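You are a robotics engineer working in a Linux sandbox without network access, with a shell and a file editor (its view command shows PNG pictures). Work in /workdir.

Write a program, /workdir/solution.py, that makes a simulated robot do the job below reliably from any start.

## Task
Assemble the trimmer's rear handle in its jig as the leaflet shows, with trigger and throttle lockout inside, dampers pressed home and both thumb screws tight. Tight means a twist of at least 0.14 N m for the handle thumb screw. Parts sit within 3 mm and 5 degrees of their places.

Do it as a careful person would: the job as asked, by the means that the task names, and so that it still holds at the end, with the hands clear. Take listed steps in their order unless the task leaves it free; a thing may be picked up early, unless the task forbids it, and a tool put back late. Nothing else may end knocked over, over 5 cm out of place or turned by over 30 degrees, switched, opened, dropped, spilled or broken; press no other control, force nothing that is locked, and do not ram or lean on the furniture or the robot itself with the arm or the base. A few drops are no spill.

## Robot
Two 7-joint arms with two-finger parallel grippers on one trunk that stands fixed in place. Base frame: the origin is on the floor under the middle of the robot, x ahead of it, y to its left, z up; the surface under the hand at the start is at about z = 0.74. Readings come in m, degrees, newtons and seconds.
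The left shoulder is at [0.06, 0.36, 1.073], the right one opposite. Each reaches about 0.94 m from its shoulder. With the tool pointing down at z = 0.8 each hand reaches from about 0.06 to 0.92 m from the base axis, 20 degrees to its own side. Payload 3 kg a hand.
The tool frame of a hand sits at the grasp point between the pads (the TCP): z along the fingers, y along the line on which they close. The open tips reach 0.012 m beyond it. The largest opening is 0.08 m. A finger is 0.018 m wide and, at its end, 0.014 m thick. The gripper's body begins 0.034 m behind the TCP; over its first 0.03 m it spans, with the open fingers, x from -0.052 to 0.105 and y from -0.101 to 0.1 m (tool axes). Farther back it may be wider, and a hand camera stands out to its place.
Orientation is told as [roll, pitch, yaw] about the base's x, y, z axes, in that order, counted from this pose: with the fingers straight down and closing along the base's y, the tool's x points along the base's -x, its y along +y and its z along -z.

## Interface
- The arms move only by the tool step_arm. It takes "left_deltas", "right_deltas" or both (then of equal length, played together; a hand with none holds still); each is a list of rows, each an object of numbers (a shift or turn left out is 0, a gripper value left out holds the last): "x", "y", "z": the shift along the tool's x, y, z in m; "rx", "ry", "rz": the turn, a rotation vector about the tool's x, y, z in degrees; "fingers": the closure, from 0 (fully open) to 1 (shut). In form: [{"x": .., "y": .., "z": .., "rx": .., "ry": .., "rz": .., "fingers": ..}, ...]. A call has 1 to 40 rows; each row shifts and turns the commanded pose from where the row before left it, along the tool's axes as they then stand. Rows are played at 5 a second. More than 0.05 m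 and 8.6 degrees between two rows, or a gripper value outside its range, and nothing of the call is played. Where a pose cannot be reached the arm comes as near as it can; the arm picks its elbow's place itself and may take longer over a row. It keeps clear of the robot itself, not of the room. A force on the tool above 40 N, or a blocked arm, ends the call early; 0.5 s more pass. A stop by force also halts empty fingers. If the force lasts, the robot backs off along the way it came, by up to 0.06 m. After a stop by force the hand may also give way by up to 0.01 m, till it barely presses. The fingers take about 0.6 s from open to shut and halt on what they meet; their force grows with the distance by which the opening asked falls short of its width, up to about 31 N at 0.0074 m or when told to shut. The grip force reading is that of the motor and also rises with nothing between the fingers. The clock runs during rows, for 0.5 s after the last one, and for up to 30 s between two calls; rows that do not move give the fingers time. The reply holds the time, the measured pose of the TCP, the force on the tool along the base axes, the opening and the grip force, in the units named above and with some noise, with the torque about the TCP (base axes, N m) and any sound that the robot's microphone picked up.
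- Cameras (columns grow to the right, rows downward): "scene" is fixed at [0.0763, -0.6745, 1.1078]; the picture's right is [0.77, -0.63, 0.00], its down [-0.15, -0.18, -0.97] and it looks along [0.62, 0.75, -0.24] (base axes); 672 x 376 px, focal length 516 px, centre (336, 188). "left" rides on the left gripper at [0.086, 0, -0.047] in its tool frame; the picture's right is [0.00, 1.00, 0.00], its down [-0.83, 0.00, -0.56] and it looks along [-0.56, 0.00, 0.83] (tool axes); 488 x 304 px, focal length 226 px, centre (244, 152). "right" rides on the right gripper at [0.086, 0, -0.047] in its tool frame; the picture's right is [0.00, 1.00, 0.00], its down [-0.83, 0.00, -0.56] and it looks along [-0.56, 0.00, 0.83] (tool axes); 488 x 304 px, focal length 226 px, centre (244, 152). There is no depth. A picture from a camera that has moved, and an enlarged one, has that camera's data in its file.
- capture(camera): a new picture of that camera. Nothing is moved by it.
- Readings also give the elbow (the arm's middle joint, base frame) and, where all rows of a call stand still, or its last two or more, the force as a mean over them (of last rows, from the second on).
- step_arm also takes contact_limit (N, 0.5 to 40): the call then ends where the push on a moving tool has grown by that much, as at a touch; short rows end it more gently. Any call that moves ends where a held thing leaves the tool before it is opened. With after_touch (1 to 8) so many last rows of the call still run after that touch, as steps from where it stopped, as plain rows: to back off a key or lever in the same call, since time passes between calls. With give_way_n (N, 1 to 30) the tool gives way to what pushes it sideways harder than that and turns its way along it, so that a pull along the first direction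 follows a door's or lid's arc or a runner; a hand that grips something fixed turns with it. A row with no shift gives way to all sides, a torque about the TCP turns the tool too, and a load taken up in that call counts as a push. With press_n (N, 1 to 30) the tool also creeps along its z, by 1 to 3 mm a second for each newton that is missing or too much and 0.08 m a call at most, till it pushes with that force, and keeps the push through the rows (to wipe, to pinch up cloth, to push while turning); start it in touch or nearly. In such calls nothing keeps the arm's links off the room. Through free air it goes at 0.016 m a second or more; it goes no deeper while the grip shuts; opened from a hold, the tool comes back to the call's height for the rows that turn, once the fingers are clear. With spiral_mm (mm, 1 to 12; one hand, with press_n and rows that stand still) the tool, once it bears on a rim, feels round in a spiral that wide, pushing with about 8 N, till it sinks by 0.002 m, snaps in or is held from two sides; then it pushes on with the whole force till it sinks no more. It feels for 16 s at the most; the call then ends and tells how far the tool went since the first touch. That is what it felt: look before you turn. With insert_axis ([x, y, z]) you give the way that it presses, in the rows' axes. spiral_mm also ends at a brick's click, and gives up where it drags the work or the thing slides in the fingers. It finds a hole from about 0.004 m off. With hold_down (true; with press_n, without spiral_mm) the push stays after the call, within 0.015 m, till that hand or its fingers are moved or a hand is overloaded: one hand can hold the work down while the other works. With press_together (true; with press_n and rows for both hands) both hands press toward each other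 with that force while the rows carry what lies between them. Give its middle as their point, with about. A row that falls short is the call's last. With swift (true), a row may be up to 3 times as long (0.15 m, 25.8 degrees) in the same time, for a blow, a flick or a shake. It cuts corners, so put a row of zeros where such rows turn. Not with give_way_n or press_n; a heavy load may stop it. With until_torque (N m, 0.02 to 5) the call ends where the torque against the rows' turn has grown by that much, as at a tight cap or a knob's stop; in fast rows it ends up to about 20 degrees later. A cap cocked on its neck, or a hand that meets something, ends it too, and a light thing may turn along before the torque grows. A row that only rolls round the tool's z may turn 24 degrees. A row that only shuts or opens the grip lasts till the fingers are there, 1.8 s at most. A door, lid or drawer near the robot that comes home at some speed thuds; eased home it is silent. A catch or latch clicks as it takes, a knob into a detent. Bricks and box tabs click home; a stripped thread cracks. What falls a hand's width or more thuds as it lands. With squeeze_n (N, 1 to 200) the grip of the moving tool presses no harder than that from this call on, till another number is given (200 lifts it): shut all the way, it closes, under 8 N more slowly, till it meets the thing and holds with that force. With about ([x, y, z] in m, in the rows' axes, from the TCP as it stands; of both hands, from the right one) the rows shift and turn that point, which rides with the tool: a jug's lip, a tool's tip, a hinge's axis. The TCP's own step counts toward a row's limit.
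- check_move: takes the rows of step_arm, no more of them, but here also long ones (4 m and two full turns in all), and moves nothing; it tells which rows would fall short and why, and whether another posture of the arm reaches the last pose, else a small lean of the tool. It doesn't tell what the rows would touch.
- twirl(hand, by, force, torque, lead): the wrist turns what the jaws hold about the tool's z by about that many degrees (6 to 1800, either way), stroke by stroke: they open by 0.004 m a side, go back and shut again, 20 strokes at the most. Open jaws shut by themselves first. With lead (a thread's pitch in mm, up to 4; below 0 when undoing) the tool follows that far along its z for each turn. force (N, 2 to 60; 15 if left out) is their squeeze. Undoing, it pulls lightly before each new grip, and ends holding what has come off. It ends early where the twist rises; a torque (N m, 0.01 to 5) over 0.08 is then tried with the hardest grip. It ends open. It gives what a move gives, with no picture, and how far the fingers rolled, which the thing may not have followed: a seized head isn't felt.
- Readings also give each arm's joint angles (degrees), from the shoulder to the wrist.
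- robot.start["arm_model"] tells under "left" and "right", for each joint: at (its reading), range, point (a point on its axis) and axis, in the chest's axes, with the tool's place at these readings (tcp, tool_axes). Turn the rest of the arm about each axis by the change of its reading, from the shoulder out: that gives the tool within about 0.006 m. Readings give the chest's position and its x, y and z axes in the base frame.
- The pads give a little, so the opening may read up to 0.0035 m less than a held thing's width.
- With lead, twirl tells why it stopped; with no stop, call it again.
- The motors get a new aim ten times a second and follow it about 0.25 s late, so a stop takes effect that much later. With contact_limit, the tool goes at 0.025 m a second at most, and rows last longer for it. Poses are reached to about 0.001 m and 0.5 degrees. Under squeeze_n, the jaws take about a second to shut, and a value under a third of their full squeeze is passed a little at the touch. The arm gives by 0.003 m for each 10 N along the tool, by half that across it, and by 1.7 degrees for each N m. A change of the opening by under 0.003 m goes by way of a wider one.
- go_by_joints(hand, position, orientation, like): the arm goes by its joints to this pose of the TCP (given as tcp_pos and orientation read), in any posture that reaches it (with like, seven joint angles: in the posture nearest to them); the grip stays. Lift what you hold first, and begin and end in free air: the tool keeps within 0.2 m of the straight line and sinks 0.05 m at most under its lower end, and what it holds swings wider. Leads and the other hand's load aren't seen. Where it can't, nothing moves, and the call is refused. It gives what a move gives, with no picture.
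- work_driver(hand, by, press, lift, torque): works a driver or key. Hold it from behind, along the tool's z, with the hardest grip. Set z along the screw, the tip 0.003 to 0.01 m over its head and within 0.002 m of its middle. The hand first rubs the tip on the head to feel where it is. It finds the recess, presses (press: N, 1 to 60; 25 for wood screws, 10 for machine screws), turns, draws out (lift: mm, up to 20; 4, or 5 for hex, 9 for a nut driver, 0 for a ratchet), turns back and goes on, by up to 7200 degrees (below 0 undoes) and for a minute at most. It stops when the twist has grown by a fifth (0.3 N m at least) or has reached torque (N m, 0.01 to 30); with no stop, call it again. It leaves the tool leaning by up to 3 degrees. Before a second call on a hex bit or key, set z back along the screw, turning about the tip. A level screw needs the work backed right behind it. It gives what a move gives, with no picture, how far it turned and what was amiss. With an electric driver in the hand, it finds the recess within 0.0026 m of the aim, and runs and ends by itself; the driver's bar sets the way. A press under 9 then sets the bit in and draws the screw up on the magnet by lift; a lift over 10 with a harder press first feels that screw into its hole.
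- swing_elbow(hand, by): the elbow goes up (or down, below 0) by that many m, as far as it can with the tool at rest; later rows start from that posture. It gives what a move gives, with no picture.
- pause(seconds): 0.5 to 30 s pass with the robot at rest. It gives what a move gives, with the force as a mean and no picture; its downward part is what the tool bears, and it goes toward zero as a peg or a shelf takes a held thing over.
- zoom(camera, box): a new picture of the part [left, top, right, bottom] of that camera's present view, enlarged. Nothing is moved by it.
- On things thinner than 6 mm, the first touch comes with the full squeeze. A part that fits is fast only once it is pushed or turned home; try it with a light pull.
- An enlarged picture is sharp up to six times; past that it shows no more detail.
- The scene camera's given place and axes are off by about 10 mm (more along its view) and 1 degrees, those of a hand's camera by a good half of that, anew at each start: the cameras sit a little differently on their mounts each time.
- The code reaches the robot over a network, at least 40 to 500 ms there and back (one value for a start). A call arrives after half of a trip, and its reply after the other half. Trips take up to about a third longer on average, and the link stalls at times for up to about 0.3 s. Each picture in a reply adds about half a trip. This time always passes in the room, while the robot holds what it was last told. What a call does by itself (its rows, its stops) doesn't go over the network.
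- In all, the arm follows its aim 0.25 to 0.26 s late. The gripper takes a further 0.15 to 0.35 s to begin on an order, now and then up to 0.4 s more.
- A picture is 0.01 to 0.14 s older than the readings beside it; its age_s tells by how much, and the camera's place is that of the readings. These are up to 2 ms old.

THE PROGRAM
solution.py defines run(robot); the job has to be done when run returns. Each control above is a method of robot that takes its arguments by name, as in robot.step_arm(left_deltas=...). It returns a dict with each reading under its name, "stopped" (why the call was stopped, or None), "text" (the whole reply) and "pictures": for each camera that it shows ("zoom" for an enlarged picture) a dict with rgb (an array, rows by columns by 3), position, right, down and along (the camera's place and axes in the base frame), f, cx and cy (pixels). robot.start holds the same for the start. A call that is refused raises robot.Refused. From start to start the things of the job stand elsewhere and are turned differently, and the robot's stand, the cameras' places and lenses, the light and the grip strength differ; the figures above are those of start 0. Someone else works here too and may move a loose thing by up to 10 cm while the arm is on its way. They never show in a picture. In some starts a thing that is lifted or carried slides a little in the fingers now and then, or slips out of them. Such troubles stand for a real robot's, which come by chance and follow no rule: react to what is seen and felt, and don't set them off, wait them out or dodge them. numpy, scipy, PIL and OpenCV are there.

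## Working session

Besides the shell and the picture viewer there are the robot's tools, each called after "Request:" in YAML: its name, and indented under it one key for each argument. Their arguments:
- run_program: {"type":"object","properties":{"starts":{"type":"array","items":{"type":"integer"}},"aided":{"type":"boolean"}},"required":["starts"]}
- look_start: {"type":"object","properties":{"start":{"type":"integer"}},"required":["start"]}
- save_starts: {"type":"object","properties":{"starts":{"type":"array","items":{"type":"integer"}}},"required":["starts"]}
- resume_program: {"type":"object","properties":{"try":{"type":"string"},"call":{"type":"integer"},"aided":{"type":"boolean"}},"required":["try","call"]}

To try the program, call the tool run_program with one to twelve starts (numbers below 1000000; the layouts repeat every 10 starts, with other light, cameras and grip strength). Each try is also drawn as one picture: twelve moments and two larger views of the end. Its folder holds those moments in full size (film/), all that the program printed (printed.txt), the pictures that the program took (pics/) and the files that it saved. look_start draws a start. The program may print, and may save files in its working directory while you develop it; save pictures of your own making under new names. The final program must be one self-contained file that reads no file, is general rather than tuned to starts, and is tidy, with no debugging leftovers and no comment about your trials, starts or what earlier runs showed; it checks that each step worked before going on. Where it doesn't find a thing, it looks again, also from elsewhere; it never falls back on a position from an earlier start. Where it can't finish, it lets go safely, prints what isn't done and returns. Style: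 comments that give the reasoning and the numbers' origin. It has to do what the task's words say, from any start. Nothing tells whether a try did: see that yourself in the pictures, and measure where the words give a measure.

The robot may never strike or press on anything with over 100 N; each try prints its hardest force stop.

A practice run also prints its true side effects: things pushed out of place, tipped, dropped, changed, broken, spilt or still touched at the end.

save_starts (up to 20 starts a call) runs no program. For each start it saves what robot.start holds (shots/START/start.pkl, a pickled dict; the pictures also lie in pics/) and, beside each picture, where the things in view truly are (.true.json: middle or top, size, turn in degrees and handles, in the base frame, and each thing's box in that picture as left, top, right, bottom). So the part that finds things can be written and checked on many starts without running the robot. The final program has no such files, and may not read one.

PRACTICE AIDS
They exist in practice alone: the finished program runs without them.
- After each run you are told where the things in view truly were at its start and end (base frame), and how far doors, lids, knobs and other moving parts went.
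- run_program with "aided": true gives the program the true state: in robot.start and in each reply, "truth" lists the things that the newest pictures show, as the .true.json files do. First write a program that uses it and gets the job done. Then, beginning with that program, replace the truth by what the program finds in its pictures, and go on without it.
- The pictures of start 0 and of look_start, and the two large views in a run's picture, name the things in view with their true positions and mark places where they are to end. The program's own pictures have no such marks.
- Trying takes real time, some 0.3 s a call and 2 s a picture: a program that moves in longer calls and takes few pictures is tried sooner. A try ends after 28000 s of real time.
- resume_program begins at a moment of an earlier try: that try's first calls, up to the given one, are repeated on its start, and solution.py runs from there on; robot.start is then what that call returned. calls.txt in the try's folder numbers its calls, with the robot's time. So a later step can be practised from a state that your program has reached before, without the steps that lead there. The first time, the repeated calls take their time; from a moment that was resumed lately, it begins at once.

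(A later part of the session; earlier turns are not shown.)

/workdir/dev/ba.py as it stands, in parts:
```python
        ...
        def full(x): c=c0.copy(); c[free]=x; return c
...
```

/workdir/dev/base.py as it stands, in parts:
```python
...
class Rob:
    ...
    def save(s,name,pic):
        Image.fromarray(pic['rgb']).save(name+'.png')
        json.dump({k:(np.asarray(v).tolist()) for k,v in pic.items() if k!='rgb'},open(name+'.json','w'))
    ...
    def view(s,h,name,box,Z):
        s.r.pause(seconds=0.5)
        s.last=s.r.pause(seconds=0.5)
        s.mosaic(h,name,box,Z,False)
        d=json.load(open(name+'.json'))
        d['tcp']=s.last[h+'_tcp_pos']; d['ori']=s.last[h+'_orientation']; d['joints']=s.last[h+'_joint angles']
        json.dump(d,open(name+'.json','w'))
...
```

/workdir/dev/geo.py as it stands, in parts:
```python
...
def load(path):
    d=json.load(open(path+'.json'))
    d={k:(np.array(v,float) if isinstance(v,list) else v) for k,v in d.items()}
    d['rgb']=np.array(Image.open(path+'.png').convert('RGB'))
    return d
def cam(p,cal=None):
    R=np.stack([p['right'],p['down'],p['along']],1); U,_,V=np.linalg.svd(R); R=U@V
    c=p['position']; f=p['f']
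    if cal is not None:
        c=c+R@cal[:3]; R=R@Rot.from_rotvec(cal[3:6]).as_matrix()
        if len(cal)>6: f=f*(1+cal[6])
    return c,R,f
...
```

View /workdir/pics/a.png

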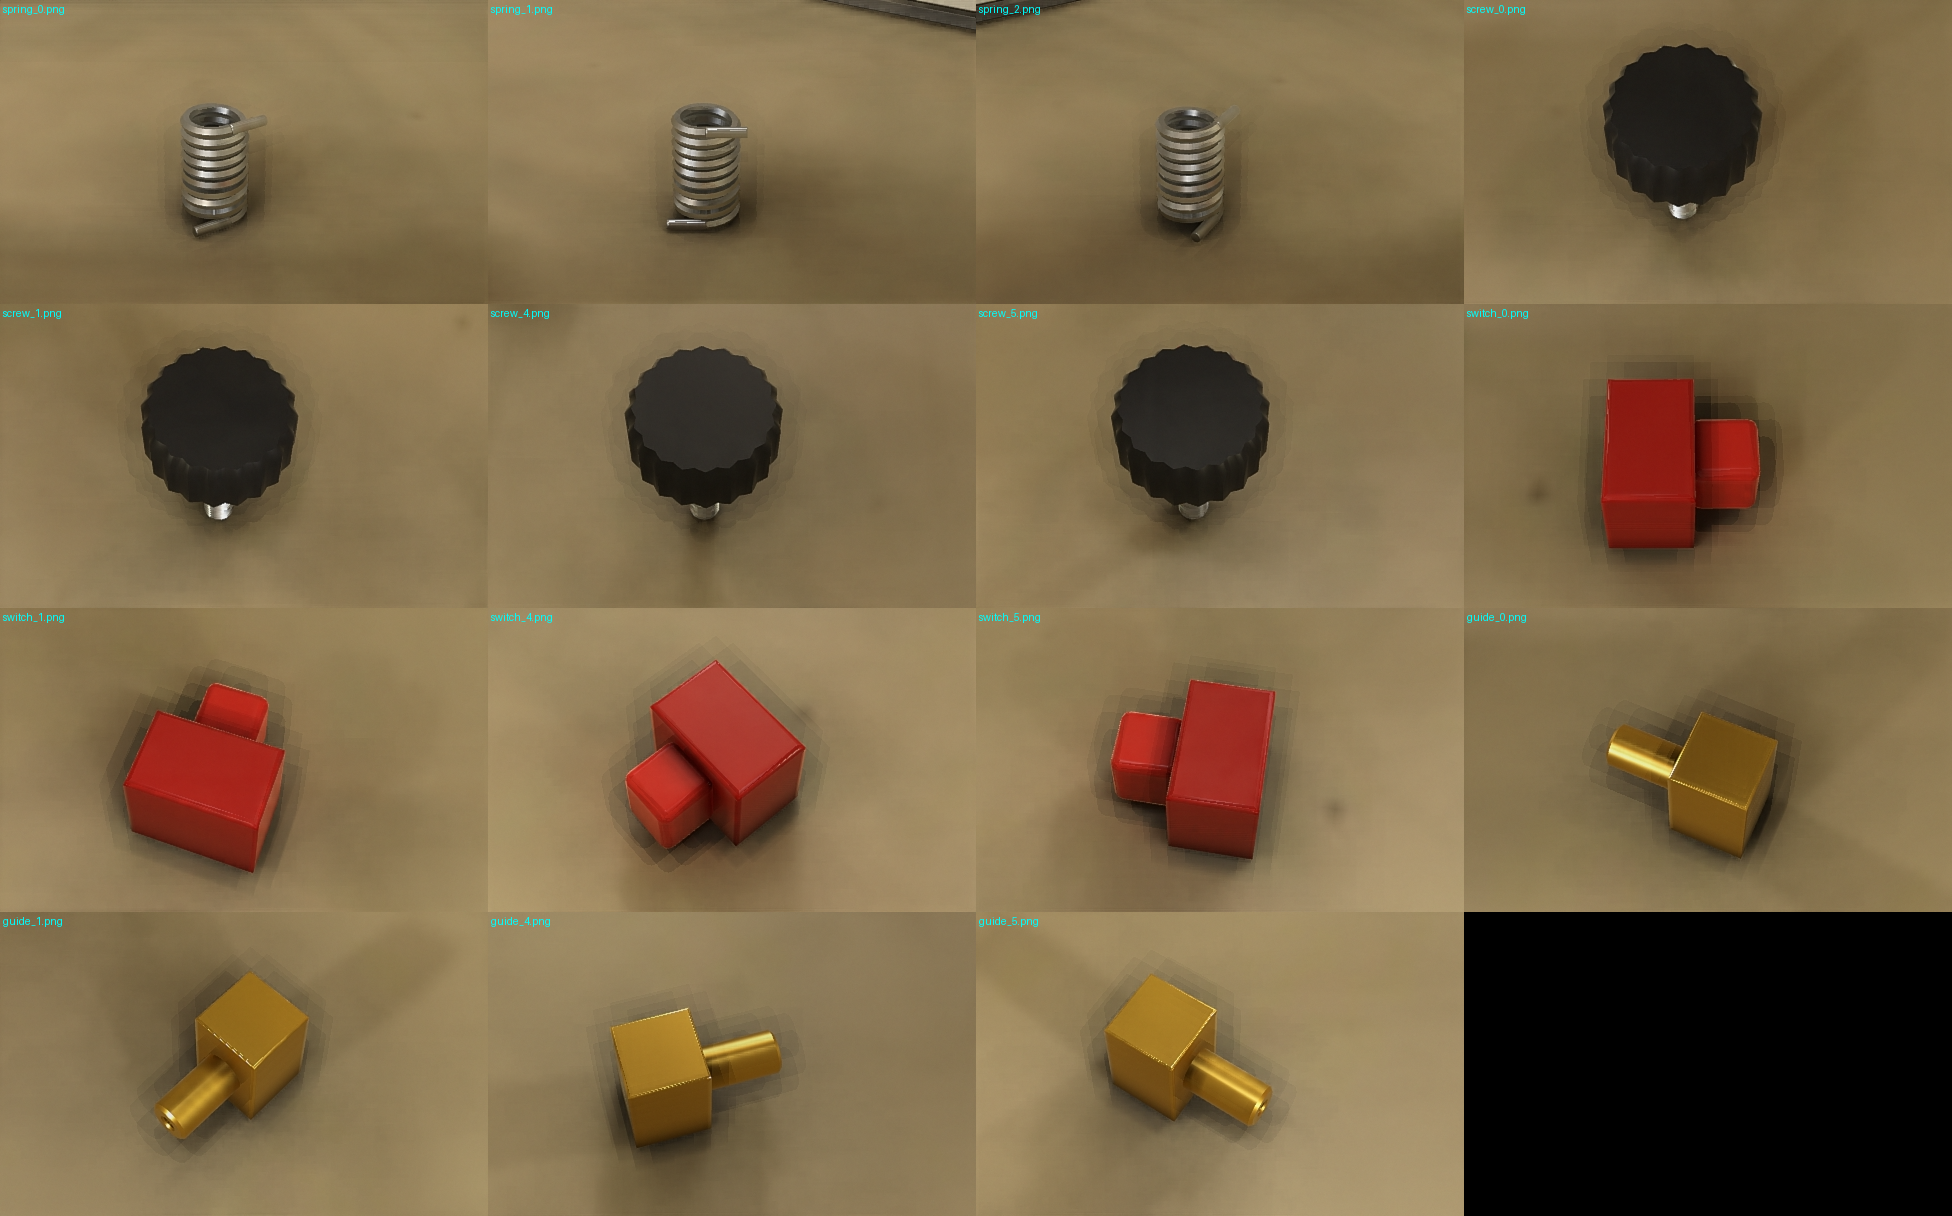

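```bash
mkdir -p /workdir/src; cd /workdir/src; cat > a_geometry.py <<'E'
import itertools
import math

import cv2
import numpy as np
from scipy.spatial.transform import Rotation

inv = np.linalg.inv


# ---------------------------------------------------------------- frames and solids

def frame(x=0.0, y=0.0, z=0.0, yaw=0.0, pitch=0.0):
    """A pose as a 4 x 4 matrix: pitched about y, then turned about z, then shifted."""
    c, s = math.cos(math.radians(yaw)), math.sin(math.radians(yaw))
    a, b = math.cos(math.radians(pitch)), math.sin(math.radians(pitch))
    return np.array([[c * a, -s, c * b, x], [s * a, c, s * b, y], [-b, 0, a, z], [0, 0, 0, 1]])


def nudge(six):
    """A pose from a shift and a rotation vector."""
    pose = np.eye(4)
    pose[:3, :3] = cv2.Rodrigues(np.radians(np.asarray(six[3:6], float)))[0]
    pose[:3, 3] = six[:3]
    return pose


def as_six(pose):
    return np.r_[pose[:3, 3], Rotation.from_matrix(pose[:3, :3]).as_rotvec(degrees=True)]


def carry(pose, points):
    return np.asarray(points, float) @ pose[:3, :3].T + pose[:3, 3]


def wrap(angle):
    return (angle + 180) % 360 - 180


def yaw_of(pose):
    """The turn about the vertical, read from the y axis, which a pitch leaves alone."""
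    return math.degrees(math.atan2(-pose[0, 1], pose[1, 1]))


def circle(radius, x=0.0, y=0.0, sides=32):
    angles = np.arange(sides) * 2 * np.pi / sides
    return np.c_[x + radius * np.cos(angles), y + radius * np.sin(angles)]


def box(x0, x1, y0, y1):
    return np.array([(x0, y0), (x1, y0), (x1, y1), (x0, y1)], float)


def rounded(corners):
    """A polygon from (x, y, radius) corners, each replaced by an arc of that radius."""
    corners = np.array(corners, float)
    points = []
    for before, here, after in zip(np.roll(corners, 1, 0), corners, np.roll(corners, -1, 0)):
        first = math.atan2(here[1] - before[1], here[0] - before[0])
        turn = math.radians(wrap(math.degrees(math.atan2(after[1] - here[1], after[0] - here[0]) - first)))
        radius = math.copysign(here[2], turn)
        along = np.array([math.cos(first), math.sin(first)])
        centre = here[:2] - along * radius * math.tan(turn / 2) + radius * np.array([-along[1], along[0]])
        for angle in first + turn * np.linspace(0, 1, 7 if here[2] else 1):
            points.append(centre + radius * np.array([math.sin(angle), -math.cos(angle)]))
    return np.array(points)


def inset(outline, by):
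    """The anticlockwise outline with each side moved inward."""
    side = np.roll(outline, -1, 0) - outline
    normal = np.c_[-side[:, 1], side[:, 0]] / np.linalg.norm(side, axis=1)[:, None]
    other = np.roll(normal, 1, 0)
    return outline + by * (normal + other) / (1 + (normal * other).sum(1))[:, None]


def prism(outline, bottom, top, bevel=0.0):
    """Rings (level, corner, xyz) of an upright prism, its two rims bevelled."""
    levels = [(outline, bottom), (outline, top)]
    if bevel:
        small = inset(outline, bevel)
        levels = [(small, bottom), (outline, bottom + bevel), (outline, top - bevel), (small, top)]
    return np.array([np.c_[ring, np.full(len(ring), z)] for ring, z in levels])


def rod(radius, start, length, yaw, bevel=0.0):
    """Rings of a level cylinder that runs from a point toward that yaw."""
    return carry(frame(*start, yaw, 90), prism(circle(radius, sides=20), 0, length, bevel))


class Solid:
    """A union of closed bodies, each given as stacked rings; knows its silhouette from any eye."""

    def __init__(self, *bodies):
        self.vertices = np.concatenate([body.reshape(-1, 3) for body in bodies])
        self.faces, edges, first = [], [], 0
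        for body in bodies:
            levels, n = body.shape[:2]
            index = first + np.arange(levels * n).reshape(levels, n)
            sides = len(self.faces) + np.arange((levels - 1) * n).reshape(levels - 1, n)
            beside = np.vstack([np.full(n, sides.max() + 1), sides, np.full(n, sides.max() + 2)])
            after = np.roll(index, -1, 1)
            self.faces += list(np.stack([index[:-1], after[:-1], after[1:], index[1:]], -1).reshape(-1, 4))
            self.faces += [index[0, ::-1], index[-1]]
            edges.append(np.stack([index, after, beside[:-1], beside[1:]], -1).reshape(-1, 4))
            edges.append(np.stack([index[:-1], index[1:], sides, np.roll(sides, 1, 1)], -1).reshape(-1, 4))
            first += levels * n
        self.edges = np.concatenate(edges)  # two vertices, then the two faces that meet there
        corners = [self.vertices[face] for face in self.faces]
        self.centres = np.array([c.mean(0) for c in corners])
        self.normals = np.array([np.cross(c, np.roll(c, -1, 0)).sum(0) for c in corners])
        low, high = self.vertices.min(0), self.vertices.max(0)
        self.middle, self.height = (low + high) / 2, high[2]
        self.radius = np.linalg.norm(self.vertices - self.middle, axis=1).max()

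    def facing(self, in_camera):
        return ((inv(in_camera)[:3, 3] - self.centres) * self.normals).sum(1) > 0

    def mask(self, view, in_camera):
        picture = np.zeros(view.shape, np.uint8)
        pixels = np.round(16 * view.pixels(carry(in_camera, self.vertices))).astype(np.int32)
        for k in np.flatnonzero(self.facing(in_camera)):
            cv2.fillPoly(picture, [pixels[self.faces[k]]], 1, shift=4)
        return picture

    def silhouette(self, view, in_camera, count):
        """Evenly spread points of the silhouette, and their outward normals in the picture."""
        facing = self.facing(in_camera)
        edges = self.edges[facing[self.edges[:, 2]] != facing[self.edges[:, 3]]]
        start, span = self.vertices[edges[:, 0]], self.vertices[edges[:, 1]] - self.vertices[edges[:, 0]]
        flat = view.pixels(carry(in_camera, start + span)) - view.pixels(carry(in_camera, start))
        length = np.linalg.norm(flat, axis=1) + 1e-9
        ends = np.cumsum(length)
        marks = (np.arange(count) + 0.5) * ends[-1] / count
        k = np.searchsorted(ends, marks)
        points = start[k] + span[k] * (1 - (ends[k] - marks) / length[k])[:, None]
        normals = np.c_[flat[k, 1], -flat[k, 0]] / length[k, None]
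        pixels, mask = view.pixels(carry(in_camera, points)), self.mask(view, in_camera)
        ahead, behind = sample(mask, pixels + 2 * normals), sample(mask, pixels - 2 * normals)
        keep = ahead != behind
        return points[keep], np.where(ahead[:, None] > 0, -normals, normals)[keep]


def sample(picture, pixels, outside=0):
    """The picture's values at any array of (column, row) places."""
    places = np.asarray(pixels, np.float32)
    table = places.reshape(len(places), -1, 2)
    way = cv2.INTER_LINEAR if picture.dtype == np.float32 else cv2.INTER_NEAREST
    values = cv2.remap(picture, table, None, way, borderMode=cv2.BORDER_CONSTANT, borderValue=outside)
    return values.reshape(places.shape[:-1] + picture.shape[2:])
E
cat > /workdir/dev/shape.py <<'E'
"""fit shape parameters of the parts from calibrated multi-views (dev only)"""
import sys,glob,pickle; sys.path.insert(0,'/workdir/src')
from a_geometry import *
import geo
from PIL import Image
cal=np.load('/workdir/dev/cal7.npy')
class DV:
    def __init__(s,d,cal=cal):
        c,R,f=geo.cam(d,cal); s.cam=np.eye(4); s.cam[:3,:3]=R; s.cam[:3,3]=c*1000; s.f=f; s.c=np.array([d['cx']-.5,d['cy']-.5]); s.rgb=d['rgb']; s.shape=s.rgb.shape[:2]
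        l=np.log(cv2.GaussianBlur(s.rgb.astype(np.float32),(0,0),0.7)+4); s.a=l[...,0]-l[...,1]-0.19; s.b=l[...,2]-l[...,1]+0.36; s.l=l.mean(2); s.l-=np.median(s.l)
    def pixels(s,p): return s.c+s.f*p[...,:2]/p[...,2:]
def ramp(v,a,b): return np.clip((v-a)/(b-a),0,1).astype(np.float32)
FE=dict(red=lambda v:ramp(v.a,0.1,0.6),orange=lambda v:ramp(v.a,0.1,0.5),yellow=lambda v:ramp(v.b,-0.1,-0.5),blue=lambda v:ramp(v.b-v.a,0.3,1.3),black=lambda v:ramp(v.l,-0.3,-1.0),grey=lambda v:ramp(v.b,0.0,0.3))
def L(n): return [DV(geo.load(f[:-4])) for f in sorted(glob.glob('/workdir/runs/007_start7/'+n+'_?.png'))]
def search(feat,px,nrm,R):
    off=np.arange(-R-2,R+3.)
    pr=sample(feat,px[:,None]+off[:,None]*nrm[:,None],np.nan)
    d=(pr[:,:-4]+pr[:,1:-3]-pr[:,3:-1]-pr[:,4:])/2
    ok=~np.isnan(d).any(1); d=np.nan_to_num(d)
    k=np.clip(np.argmax(d*(1-0.3*(off[2:-2]/R)**2),1),1,d.shape[1]-2); i=np.arange(len(k))
    l,m,r=d[i,k-1],d[i,k],d[i,k+1]
    return k-R+np.clip(0.5*(l-r)/np.minimum(l-2*m+r,-1e-6),-1,1), m*ok
def shapefit(V,make,p0,sig,feat,ranges=(14,8,5,3,3,3),count=400,show=None,thr=0.3):
    """make(p)->(solid,pose)"""
    p0=np.array(p0,float); p=p0.copy(); sig=np.array(sig,float); F=[feat(v) for v in V]
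    for R in ranges:
        S,T=make(p); S2=[]
        for j in range(len(p)):
            q=p.copy(); q[j]+=0.01; s,t=make(q); S2.append(carry(t,s.vertices))
        W=carry(T,S.vertices); Js=[];rs=[];obs=[]
        for v,f in zip(V,F):
            ic=inv(v.cam)@T
            pts,nrm=S.silhouette(v,ic,count)
            # find the edge and the fraction of each point
            fa=S.facing(ic); e=S.edges[fa[S.edges[:,2]]!=fa[S.edges[:,3]]]
            A=S.vertices[e[:,0]]; B=S.vertices[e[:,1]]-A
            t=np.clip(((pts[:,None]-A)*B).sum(2)/((B*B).sum(1)+1e-12),0,1); dist=np.linalg.norm(A+t[...,None]*B-pts[:,None],axis=2); k=dist.argmin(1); t=t[np.arange(len(k)),k][:,None]
            P=lambda W:v.pixels(carry(inv(v.cam),W[e[k,0]]*(1-t)+W[e[k,1]]*t))
            px=P(W); off,st=search(f,px,nrm,R); g=st>thr
            Js.append(np.stack([((P(w)-px)*nrm).sum(1)/0.01 for w in S2],1)[g]); rs.append(off[g]); obs.append((px,nrm,off,g))
        J=np.vstack(Js); r=np.concatenate(rs); d=np.zeros(len(p))
        for it in range(6):
            w=1/(1+((r-J@d)/(R/4))**2)**2
            H=(J*w[:,None]).T@J/0.5+np.diag(1/sig**2); d=np.linalg.solve(H,(J*w[:,None]).T@r/0.5-(p-p0)/sig**2)
        p+=d
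    print('n',len(r),'med',np.median(abs(r-J@d)).round(2),'p',np.round(p,2).tolist()); print('   sd',np.sqrt(np.diag(inv(H))).round(2).tolist())
    if show is not None:
        for v,(px,nrm,off,g) in zip(V,obs):
            im=v.rgb.copy()
            for q,o,gg in zip(px,off,g):
                x,y=np.round(q).astype(int)
                if 0<=x<im.shape[1] and 0<=y<im.shape[0]: im[y,x]=(0,255,255) if gg and abs(o)<1 else (255,0,255)
            show.append(im[::-1,::-1])
    return p
def sheet(ims,out,cols=4):
    h,w=ims[0].shape[:2]; W=np.zeros((h*((len(ims)+cols-1)//cols),w*cols,3),np.uint8)
    for k,im in enumerate(ims): W[k//cols*h:k//cols*h+im.shape[0],k%cols*w:k%cols*w+im.shape[1]]=im
    Image.fromarray(W).save(out)
if __name__=='__main__':
    show=[]
    # x y z yaw | shape | grow
    shapefit(L('switch'),lambda p:(Solid(prism(box(-p[4],p[4],-p[5],p[5]),0,p[6],0.3),prism(box(-p[7],p[7],p[5]-1,p[8]),p[9],p[10],0.8)),frame(*p[:4])),[594,-311.5,741.5,180,10,6.5,18,4.5,15.5,6,16],[5,5,2,5,2,2,.01,2,2,3,3],FE['red'],(24,14,8,5,3,3),show=show)
    shapefit(L('guide'),lambda p:(Solid(prism(box(-p[4],p[4],-p[5],p[5]),0,p[6],0.3),rod(p[7],(0,0,p[8]),p[9],0,0.7)),frame(*p[:4])),[601.6,-433.5,741.5,66,6,6,18,3,11,18],[5,5,2,5,2,2,.01,2,3,3],FE['yellow'],(24,14,8,5,3,3),show=show)
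    shapefit(L('damper'),lambda p:(Solid(prism(circle(p[3]),0,p[4],p[5])),frame(*p[:3])),[661,-542,741.5,9,19,1.2],[5,5,2,2,1,1],FE['blue'],(24,14,8,5,3,3),show=show)
    shapefit(L('screw'),lambda p:(Solid(prism(circle(p[3]),p[4],34,p[5])),frame(*p[:3])),[675,-443,741.5,11,24,0.5],[5,5,2,2,3,1],FE['black'],(24,14,8,5,3,3),show=show)
    sheet(show[:4]+show[6:10]+show[12:16]+show[18:22],'/workdir/pics/a.png')
E
cd /workdir/dev; time python3 shape.py
```

```text
n 1765 med 0.5 p [594.16, -312.11, 741.64, 180.09, 9.84, 6.51, 18.0, 4.78, 15.69, 2.44, 14.85]
   sd [0.01, 0.01, 0.02, 0.04, 0.01, 0.01, 0.01, 0.02, 0.02, 0.06, 0.04]
n 1739 med 0.41 p [601.24, -434.17, 741.45, 66.33, 5.96, 5.98, 18.0, 3.33, 8.84, 18.15]
   sd [0.01, 0.01, 0.02, 0.03, 0.01, 0.01, 0.01, 0.01, 0.02, 0.02]
n 2400 med 0.32 p [660.91, -542.83, 741.69, 8.99, 18.93, 1.39]
   sd [0.0, 0.0, 0.44, 0.0, 0.87, 0.44]
n 2309 med 0.99 p [675.17, -443.61, 740.59, 10.89, 25.32, 1.02]
   sd [0.01, 0.01, 0.77, 0.01, 1.54, 0.77]
real	0m6.080s
user	0m5.753s
sys	0m0.272s
```

View /workdir/pics/a.png

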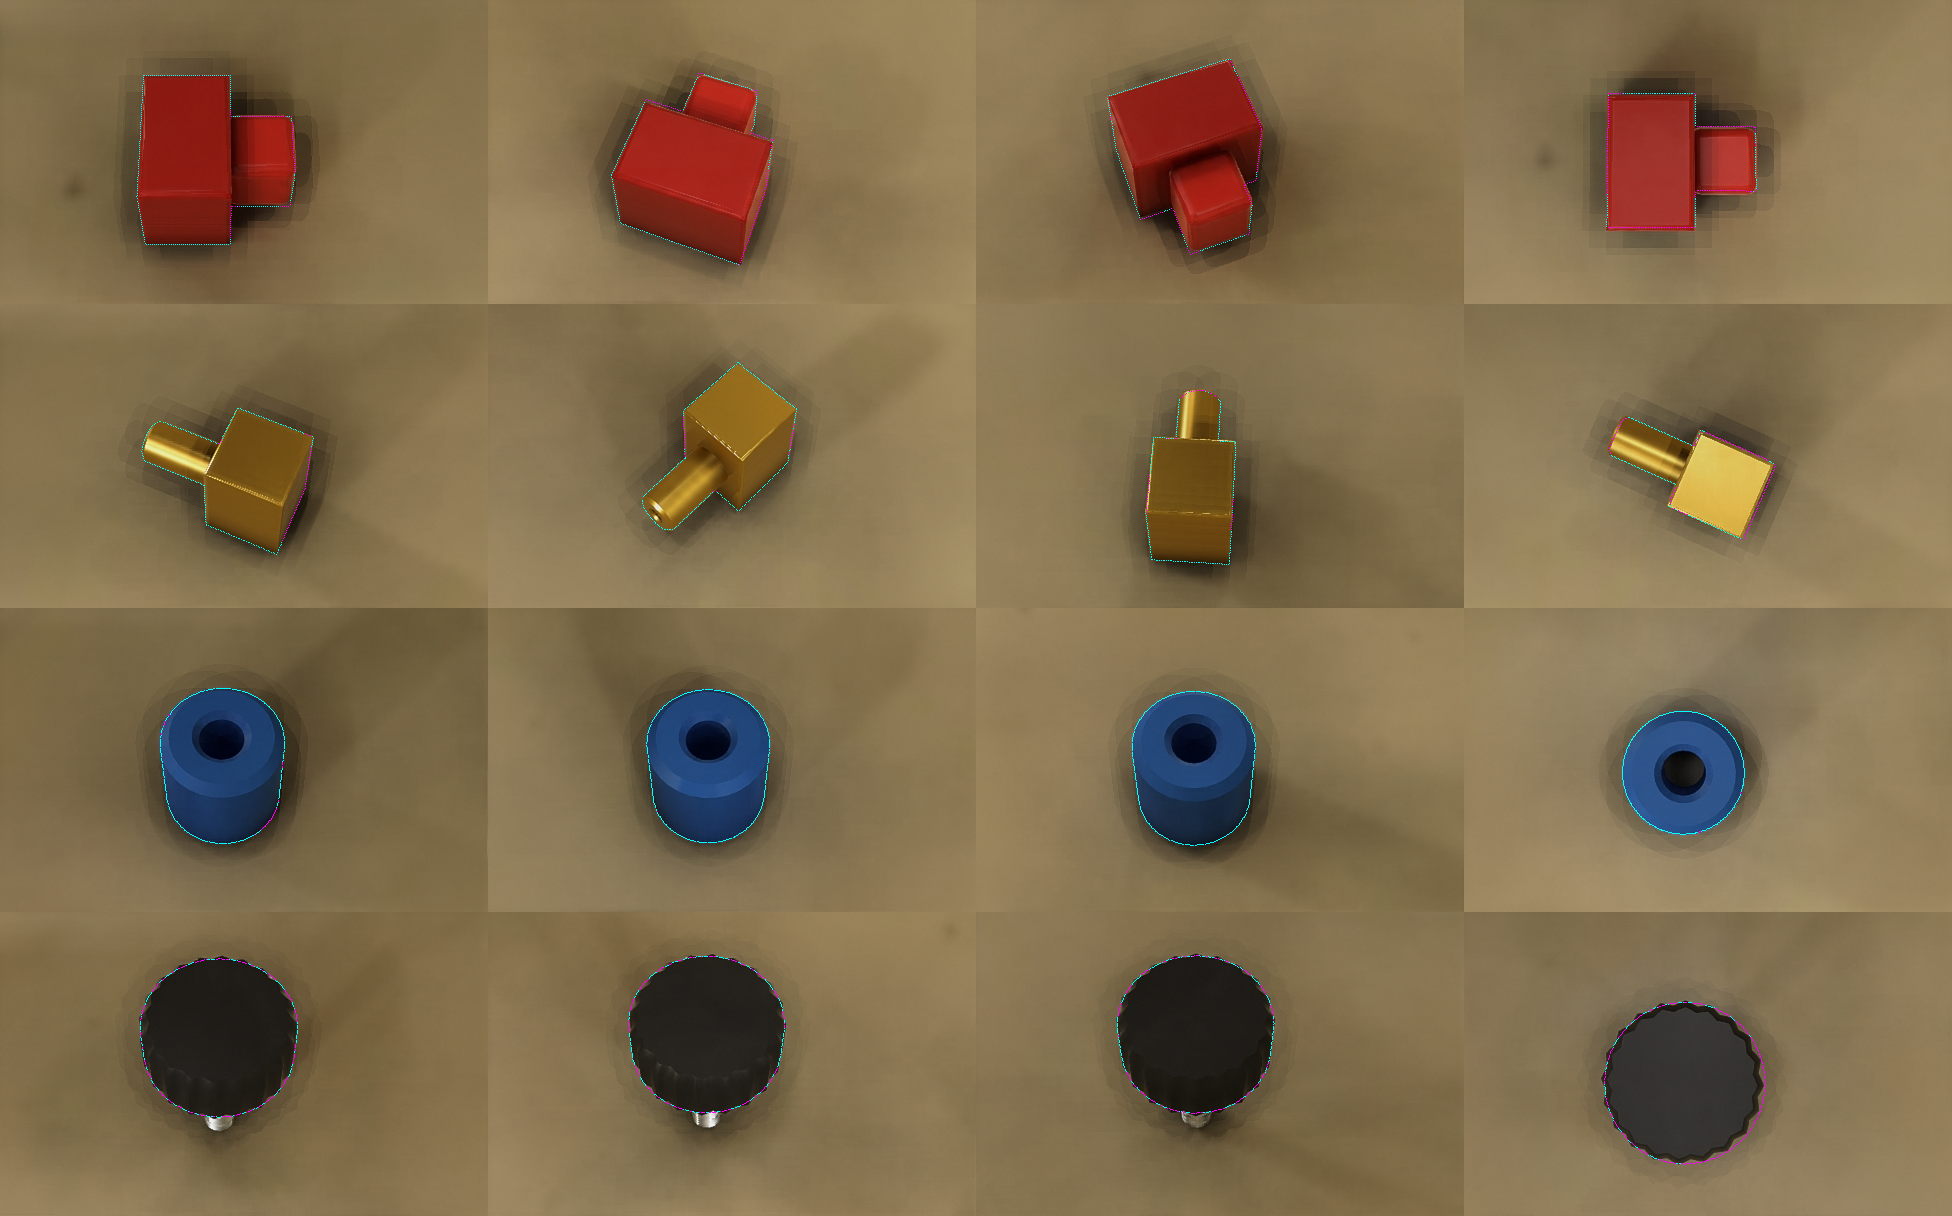

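```bash
cd /workdir/dev; cat > s2.py <<'E'
from shape import *
def circfit(V,c0,r0,feat,ranges=(10,6,4,3,3),zsig=1.0,thr=0.15,show=None):
    """top-face circle; feat high inside"""
    p=np.r_[c0,r0].astype(float); p0=p.copy(); an=np.arange(48)*np.pi/24; U=np.c_[np.cos(an),np.sin(an),0*an]; F=[feat(v) for v in V]
    for R in ranges:
        Js=[];rs=[];obs=[]
        for v,f in zip(V,F):
            P=lambda p:v.pixels(carry(inv(v.cam),p[:3]+p[3]*U)); px=P(p); t=np.roll(px,-1,0)-np.roll(px,1,0); n=np.c_[t[:,1],-t[:,0]]; n/=np.linalg.norm(n,axis=1)[:,None]; n*=np.sign(((px-px.mean(0))*n).sum(1))[:,None]
            off,st=search(f,px,n,R); g=st>thr; obs.append((px,off,g))
            Js.append(np.stack([((P(p+0.01*e)-px)*n).sum(1)/0.01 for e in np.eye(4)],1)[g]); rs.append(off[g])
        J=np.vstack(Js); r=np.concatenate(rs); d=np.zeros(4); sig=np.array([5,5,zsig,1])
        for it in range(6):
            w=1/(1+((r-J@d)/(R/4))**2)**2
            H=(J*w[:,None]).T@J/0.5+np.diag(1/sig**2); d=np.linalg.solve(H,(J*w[:,None]).T@r/0.5-(p-p0)/sig**2)
        p+=d
    print('circle n',len(r),'med',np.median(abs(r-J@d)).round(2),np.round(p,2))
    if show is not None:
        for v,(px,off,g) in zip(V,obs):
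            im=v.rgb.copy()
            for q,o,gg in zip(px,off,g):
                x,y=np.round(q).astype(int)
                if 0<=x<im.shape[1] and 0<=y<im.shape[0]: im[y,x]=(0,255,255) if gg and abs(o)<1 else (255,0,255)
            show.append(im[::-1,::-1])
    return p
def ortho(V,T,u0,u1,v0,v1,z,res,step=5,gam=0.7):
    u=np.arange(u0,u1,res)+res/2; vv=v1-np.arange(0,v1-v0,res)-res/2
    X=carry(T,np.stack(np.broadcast_arrays(u[None],vv[:,None],z),-1).astype(float)); A=[]
    for v in V: A.append(sample(v.rgb.astype(np.float32),v.pixels(carry(inv(v.cam),X)),(np.nan,)*3))
    A=np.sort(np.array(A),0); n=(~np.isnan(A)).sum(0); im=np.nan_to_num(np.take_along_axis(A,np.maximum(n-1,0)[None]//2,0)[0])
    im=np.ascontiguousarray((255*(im/im.max())**gam).astype(np.uint8))
    if step:
      for a in np.arange(np.ceil(u0/step)*step,u1,step): c=int((a-u0)/res); im[::4,c]=(0,255,255); cv2.putText(im,f'{a:.0f}',(c+2,12),0,0.4,(0,255,255),1)
      for a in np.arange(np.ceil(v0/step)*step+step,v1,step): r=int((v1-a)/res); im[r,::4]=(0,255,255); cv2.putText(im,f'{a:.0f}',(2,r-2),0,0.4,(0,255,255),1)
    return im
if __name__=='__main__':
    Tt=frame(641,-8,741.6,13)@frame(12.2,18.7); Tl=frame(734,69,741.6,-114)@frame(-33.6,-19.7)
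    a=ortho(L('trig'),Tt,-40,15,-52,13,19,0.08); b=ortho(L('lock'),Tl,-12,82,-12,53,19,0.08)
    h=min(len(a),len(b)); Image.fromarray(np.hstack([a[:h],b[:h]])).save('/workdir/pics/a.png')
E
python3 s2.py
```

```text
(no output)
```

View /workdir/pics/a.png

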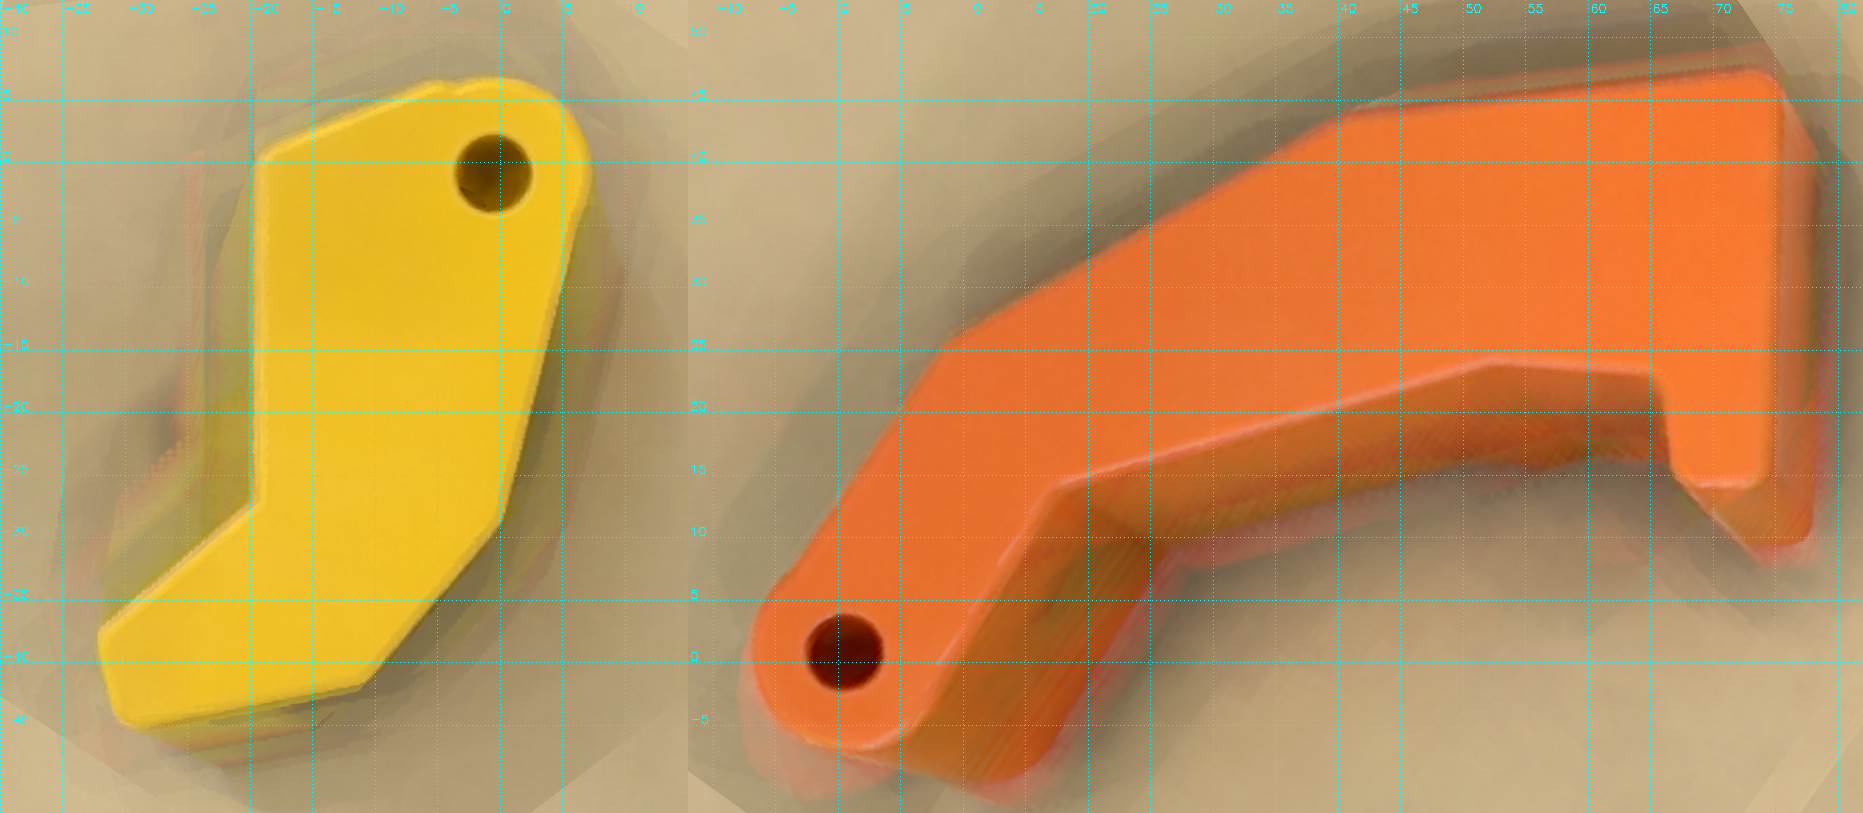

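```bash
cd /workdir/dev; cat > s3.py <<'E'
from s2 import *
show=[]
Tt=frame(641,-8,741.6,13)@frame(12.2,18.7); Tl=frame(734,69,741.6,-114)@frame(-33.6,-19.7)
dark=lambda v:(-v.l).astype(np.float32)
ht=circfit(L('trig'),carry(Tt,[-0.5,-0.9,19]),3.1,dark); hl=circfit(L('lock'),carry(Tl,[0.5,0.9,19]),3.1,dark)
tp=[(-3,8.8),(-19.2,1.9),(-19.2,-26.2),(-32,-36.5),(-30,-44.5),(-10.3,-41),(0.8,-28),(7,0)]; tr=[2,2,0,2,2,2,2,0]
def mk(p,n,rad,o,yaw,fix):
    c=np.c_[p[:2*n].reshape(n,2),rad]
    return Solid(prism(rounded(c),0,p[-1],0.5),prism(circle(p[-3]),0,p[-1],0.5)),frame(o[0],o[1],p[-2],yaw)
shapefit(L('trig'),lambda p:mk(p,8,tr,ht,13,0),np.r_[np.ravel(tp),7.8,741.6,19],[1.5]*16+[1,1,0.01],FE['yellow'],(10,6,4,3,3),600,show)
lp=[(-5.5,5),(6,-2),(17.2,13),(52,22.8),(65.3,22),(66.3,12.8),(73.6,13),(75,47),(39.5,42.8),(8.5,25)]; lr=[0,0,0,0,0,2,2,2,2,2]
shapefit(L('lock'),lambda p:mk(p,10,lr,hl,-114,0),np.r_[np.ravel(lp),7.6,741.6,19],[1.5]*20+[1,1,0.01],FE['orange'],(10,6,4,3,3),600,show)
# lower shell: ring circles
J=frame(769.15,-202.25,753.5,-90)
V=[DV(d) for d in pickle.load(open('V7.pkl','rb'))]
for u,v in ((65,-19),(-96,-34)):
    p=circfit(V,carry(J,[u,v,13.5]),2.8,dark,(5,4,3,3)); print('   in shell',carry(inv(J),p[:3]).round(2))
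for n,(u,v,z) in dict(pinA=(40,38,22),pinB=(0,29,22),pinC=(-57,20,22),pinD=(80,4,19),pinE=(80,-43,19),dowel=(20,-50,20)).items():
    for w in L(n):
        px=w.pixels(carry(inv(w.cam),carry(J,[[u,v,z],[u,v,3]]))); im=w.rgb.copy()
        im=(255*(im/255.)**0.6).astype(np.uint8)
        for x,y in px: cv2.drawMarker(im,(int(round(x)),int(round(y))),(0,255,255),0,9)
        if n in('pinC','dowel'): show.append(im[::-1,::-1])
sheet(show,'/workdir/pics/a.png')
E
time python3 s3.py
```

```text
circle n 288 med 0.31 [648.39  11.99 760.45   2.97]
circle n 192 med 0.24 [730.16 106.9  760.53   2.91]
n 2642 med 0.44 p [-4.39, 7.94, -19.05, 2.2, -19.21, -25.7, -32.13, -36.59, -30.12, -44.91, -10.18, -41.14, 0.88, -28.32, 8.62, 1.89, 7.99, 741.86, 19.0]
   sd [0.09, 0.03, 0.02, 0.03, 0.02, 0.06, 0.03, 0.06, 0.05, 0.03, 0.05, 0.03, 0.03, 0.06, 0.02, 0.06, 0.01, 0.02, 0.01]
n 1915 med 0.25 p [-7.58, 2.97, 7.16, -2.72, 16.96, 13.05, 51.93, 23.18, 64.78, 22.14, 65.96, 13.26, 73.89, 13.53, 74.83, 47.33, 39.87, 43.27, 8.01, 25.39, 7.93, 741.48, 19.0]
   sd [0.11, 0.19, 0.79, 1.27, 0.09, 0.05, 0.18, 0.05, 0.11, 0.08, 0.09, 0.09, 0.03, 0.08, 0.03, 0.04, 0.13, 0.05, 0.1, 0.09, 0.02, 0.02, 0.01]
circle n 528 med 0.5 [ 749.8  -267.33  767.43    3.06]
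   in shell [ 65.08 -19.35  13.93]
circle n 494 med 0.41 [ 735.1  -106.52  767.62    2.87]
   in shell [-95.73 -34.05  14.12]
real	0m14.372s
user	0m14.120s
sys	0m0.989s
```

View /workdir/pics/a.png

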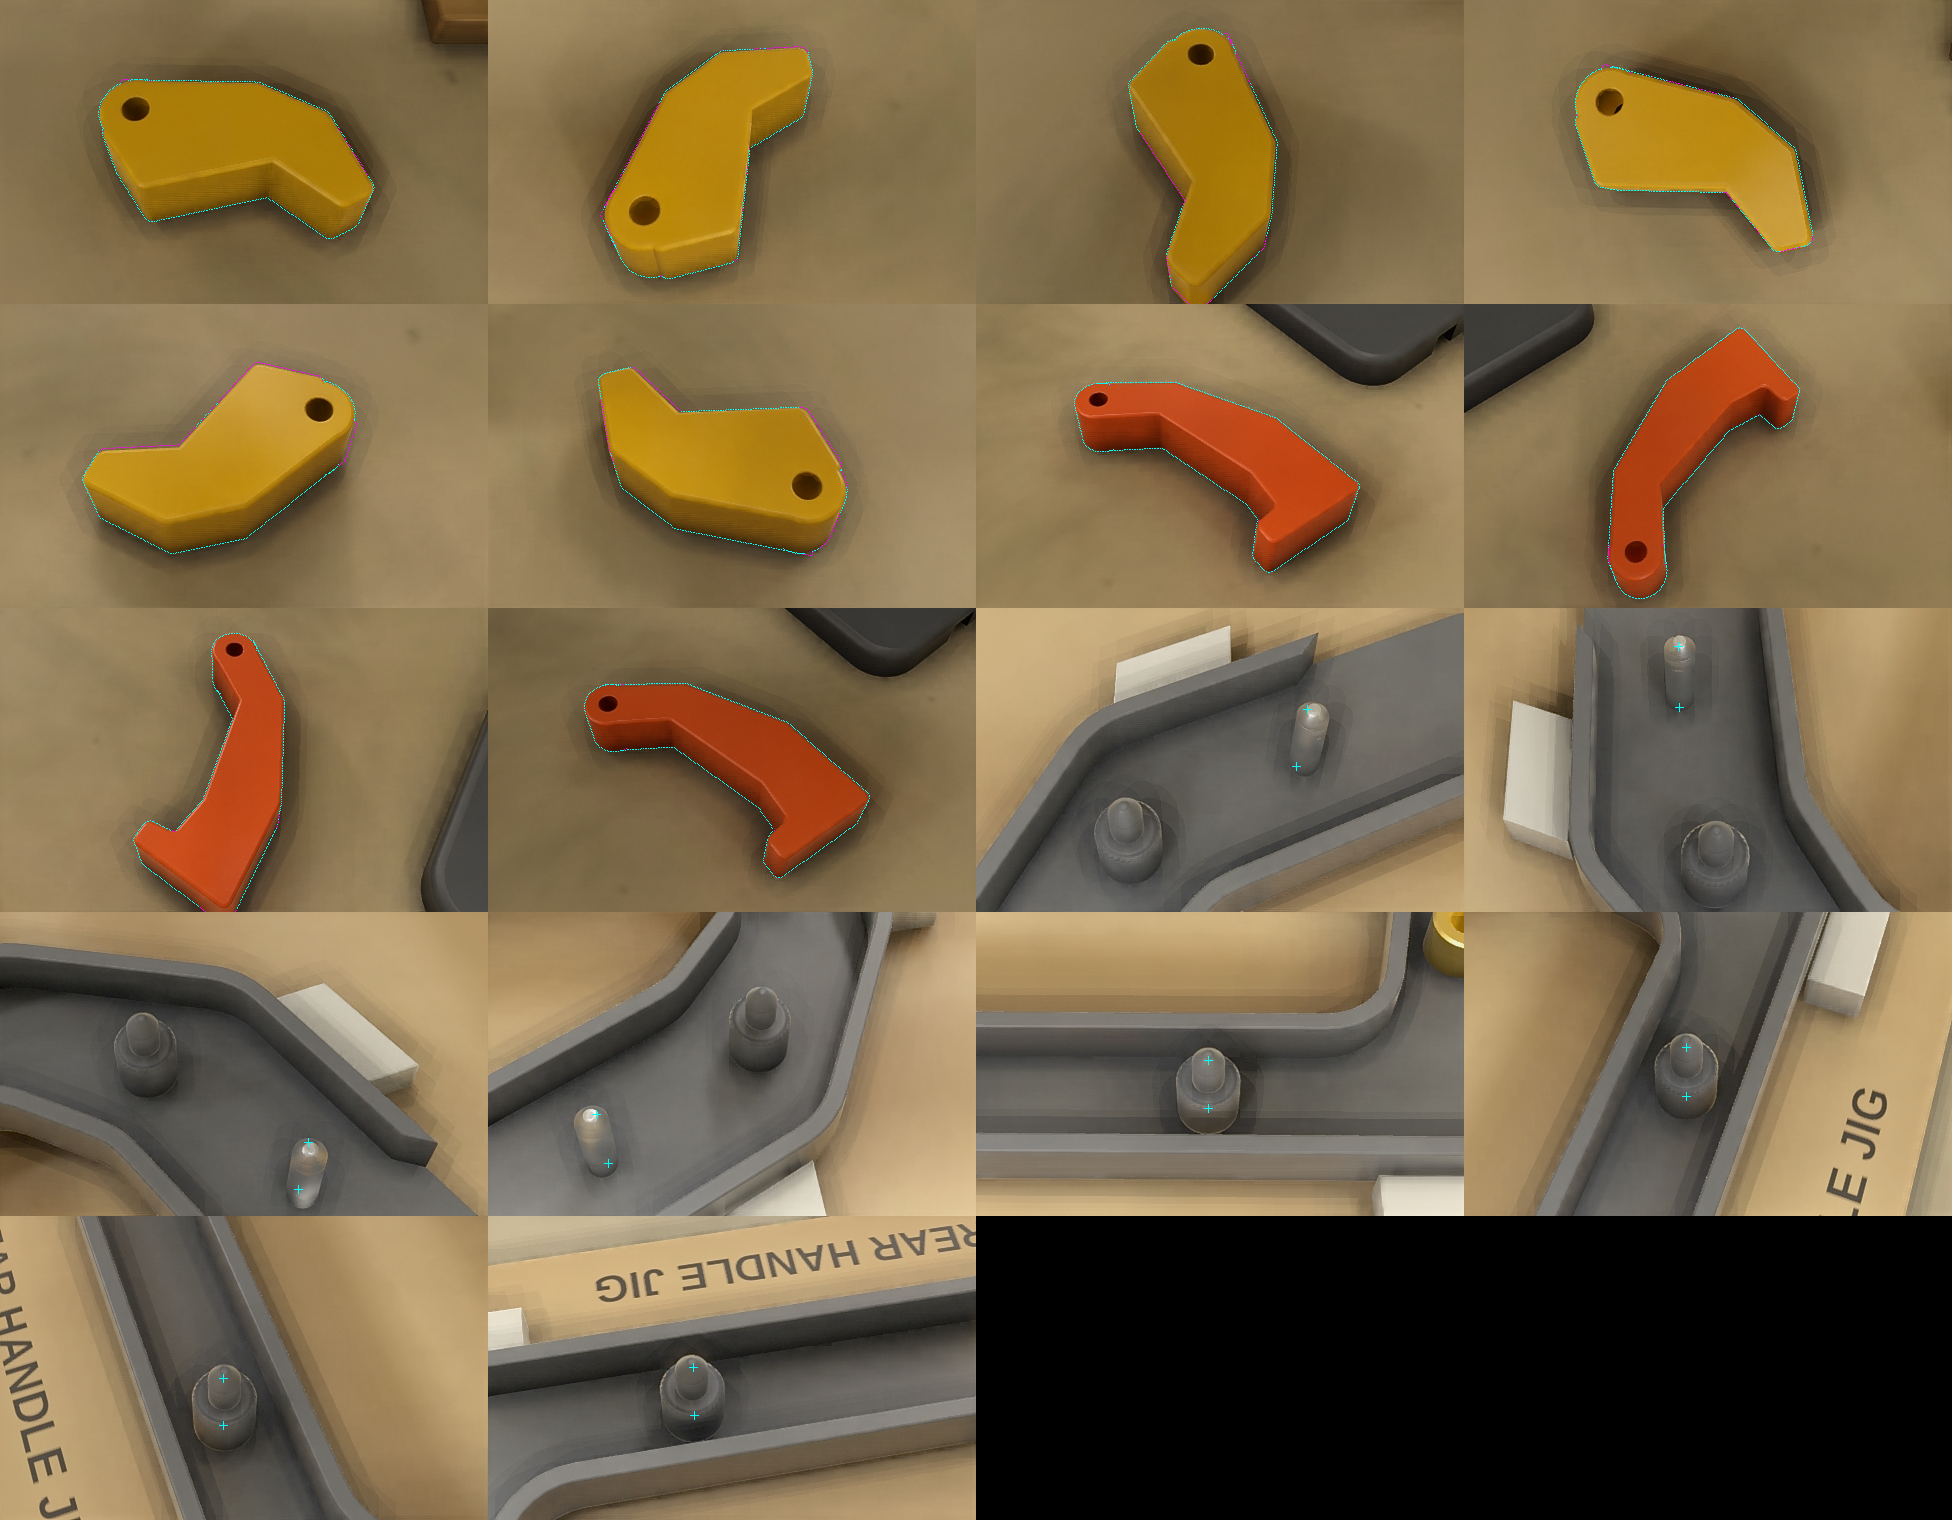

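```bash
cd /workdir/dev; cat > s4.py <<'E'
from s2 import *
import shape
show=[]
J=frame(769.15,-202.25,753.5,-90)@frame(0.15,-0.23,0,-0.11)
def searchabs(feat,px,nrm,R):
    off=np.arange(-R-2,R+3.)
    pr=sample(feat,px[:,None]+off[:,None]*nrm[:,None],np.nan)
    d=abs(pr[:,:-4]+pr[:,1:-3]-pr[:,3:-1]-pr[:,4:])/2
    ok=~np.isnan(d).any(1); d=np.nan_to_num(d)
    k=np.clip(np.argmax(d*(1-0.3*(off[2:-2]/R)**2),1),1,d.shape[1]-2); i=np.arange(len(k))
    l,m,r=d[i,k-1],d[i,k],d[i,k+1]
    return k-R+np.clip(0.5*(l-r)/np.minimum(l-2*m+r,-1e-6),-1,1), m*ok
shape.search=searchabs
def pin(p):
    return Solid(np.array([np.c_[circle(r,p[0],p[1]),np.full(32,z)] for r,z in((p[2],3),(p[2],p[3]-3),(1,p[3]))])),J
for n,(u,v,z,r) in dict(pinA=(40,38,22,2.5),pinB=(0,29,22,2.5),pinC=(-56,20,22,2.5),pinD=(80,4,19,3),pinE=(80,-43,19,3)).items():
    print(n); s=[]
    shapefit(L(n),pin,[u,v,r,z],[1,1,.3,1],lambda v:v.l.astype(np.float32),(6,4,3,3),200,s,0.05)
    for w,im in zip(L(n),s):
        x,y=w.pixels(carry(inv(w.cam),carry(J,[u,v,12]))); x,y=int(487-x),int(303-y)
        c=np.pad(im,((80,80),(60,60),(0,0)))[y:y+160,x:x+120]; show.append(cv2.resize((255*(c/255.)**0.7).astype(np.uint8),None,fx=2,fy=2,interpolation=cv2.INTER_NEAREST))
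sheet(show,'/workdir/pics/a.png',8)
a=ortho(L('pockS'),J,56,96,17,57,11,0.05,2); b=ortho(L('pockG'),J,76,106,-39,1,11,0.05,2)
Image.fromarray(np.hstack([a,b])).save('/workdir/pics/b.png')
E
time python3 s4.py
```

```text
pinA
n 787 med 0.58 p [39.91, 38.23, 2.5, 22.94]
   sd [0.01, 0.01, 0.01, 0.04]
pinB
n 789 med 0.96 p [-0.06, 29.27, 2.54, 22.41]
   sd [0.01, 0.01, 0.01, 0.04]
pinC
n 769 med 0.59 p [-56.23, 20.14, 2.5, 22.97]
   sd [0.01, 0.01, 0.01, 0.04]
pinD
n 786 med 1.28 p [79.9, 4.39, 2.9, 19.72]
   sd [0.01, 0.01, 0.01, 0.05]
pinE
n 786 med 1.15 p [80.02, -42.83, 2.97, 19.77]
   sd [0.01, 0.01, 0.01, 0.04]
real	0m5.474s
user	0m5.018s
sys	0m0.563s
```

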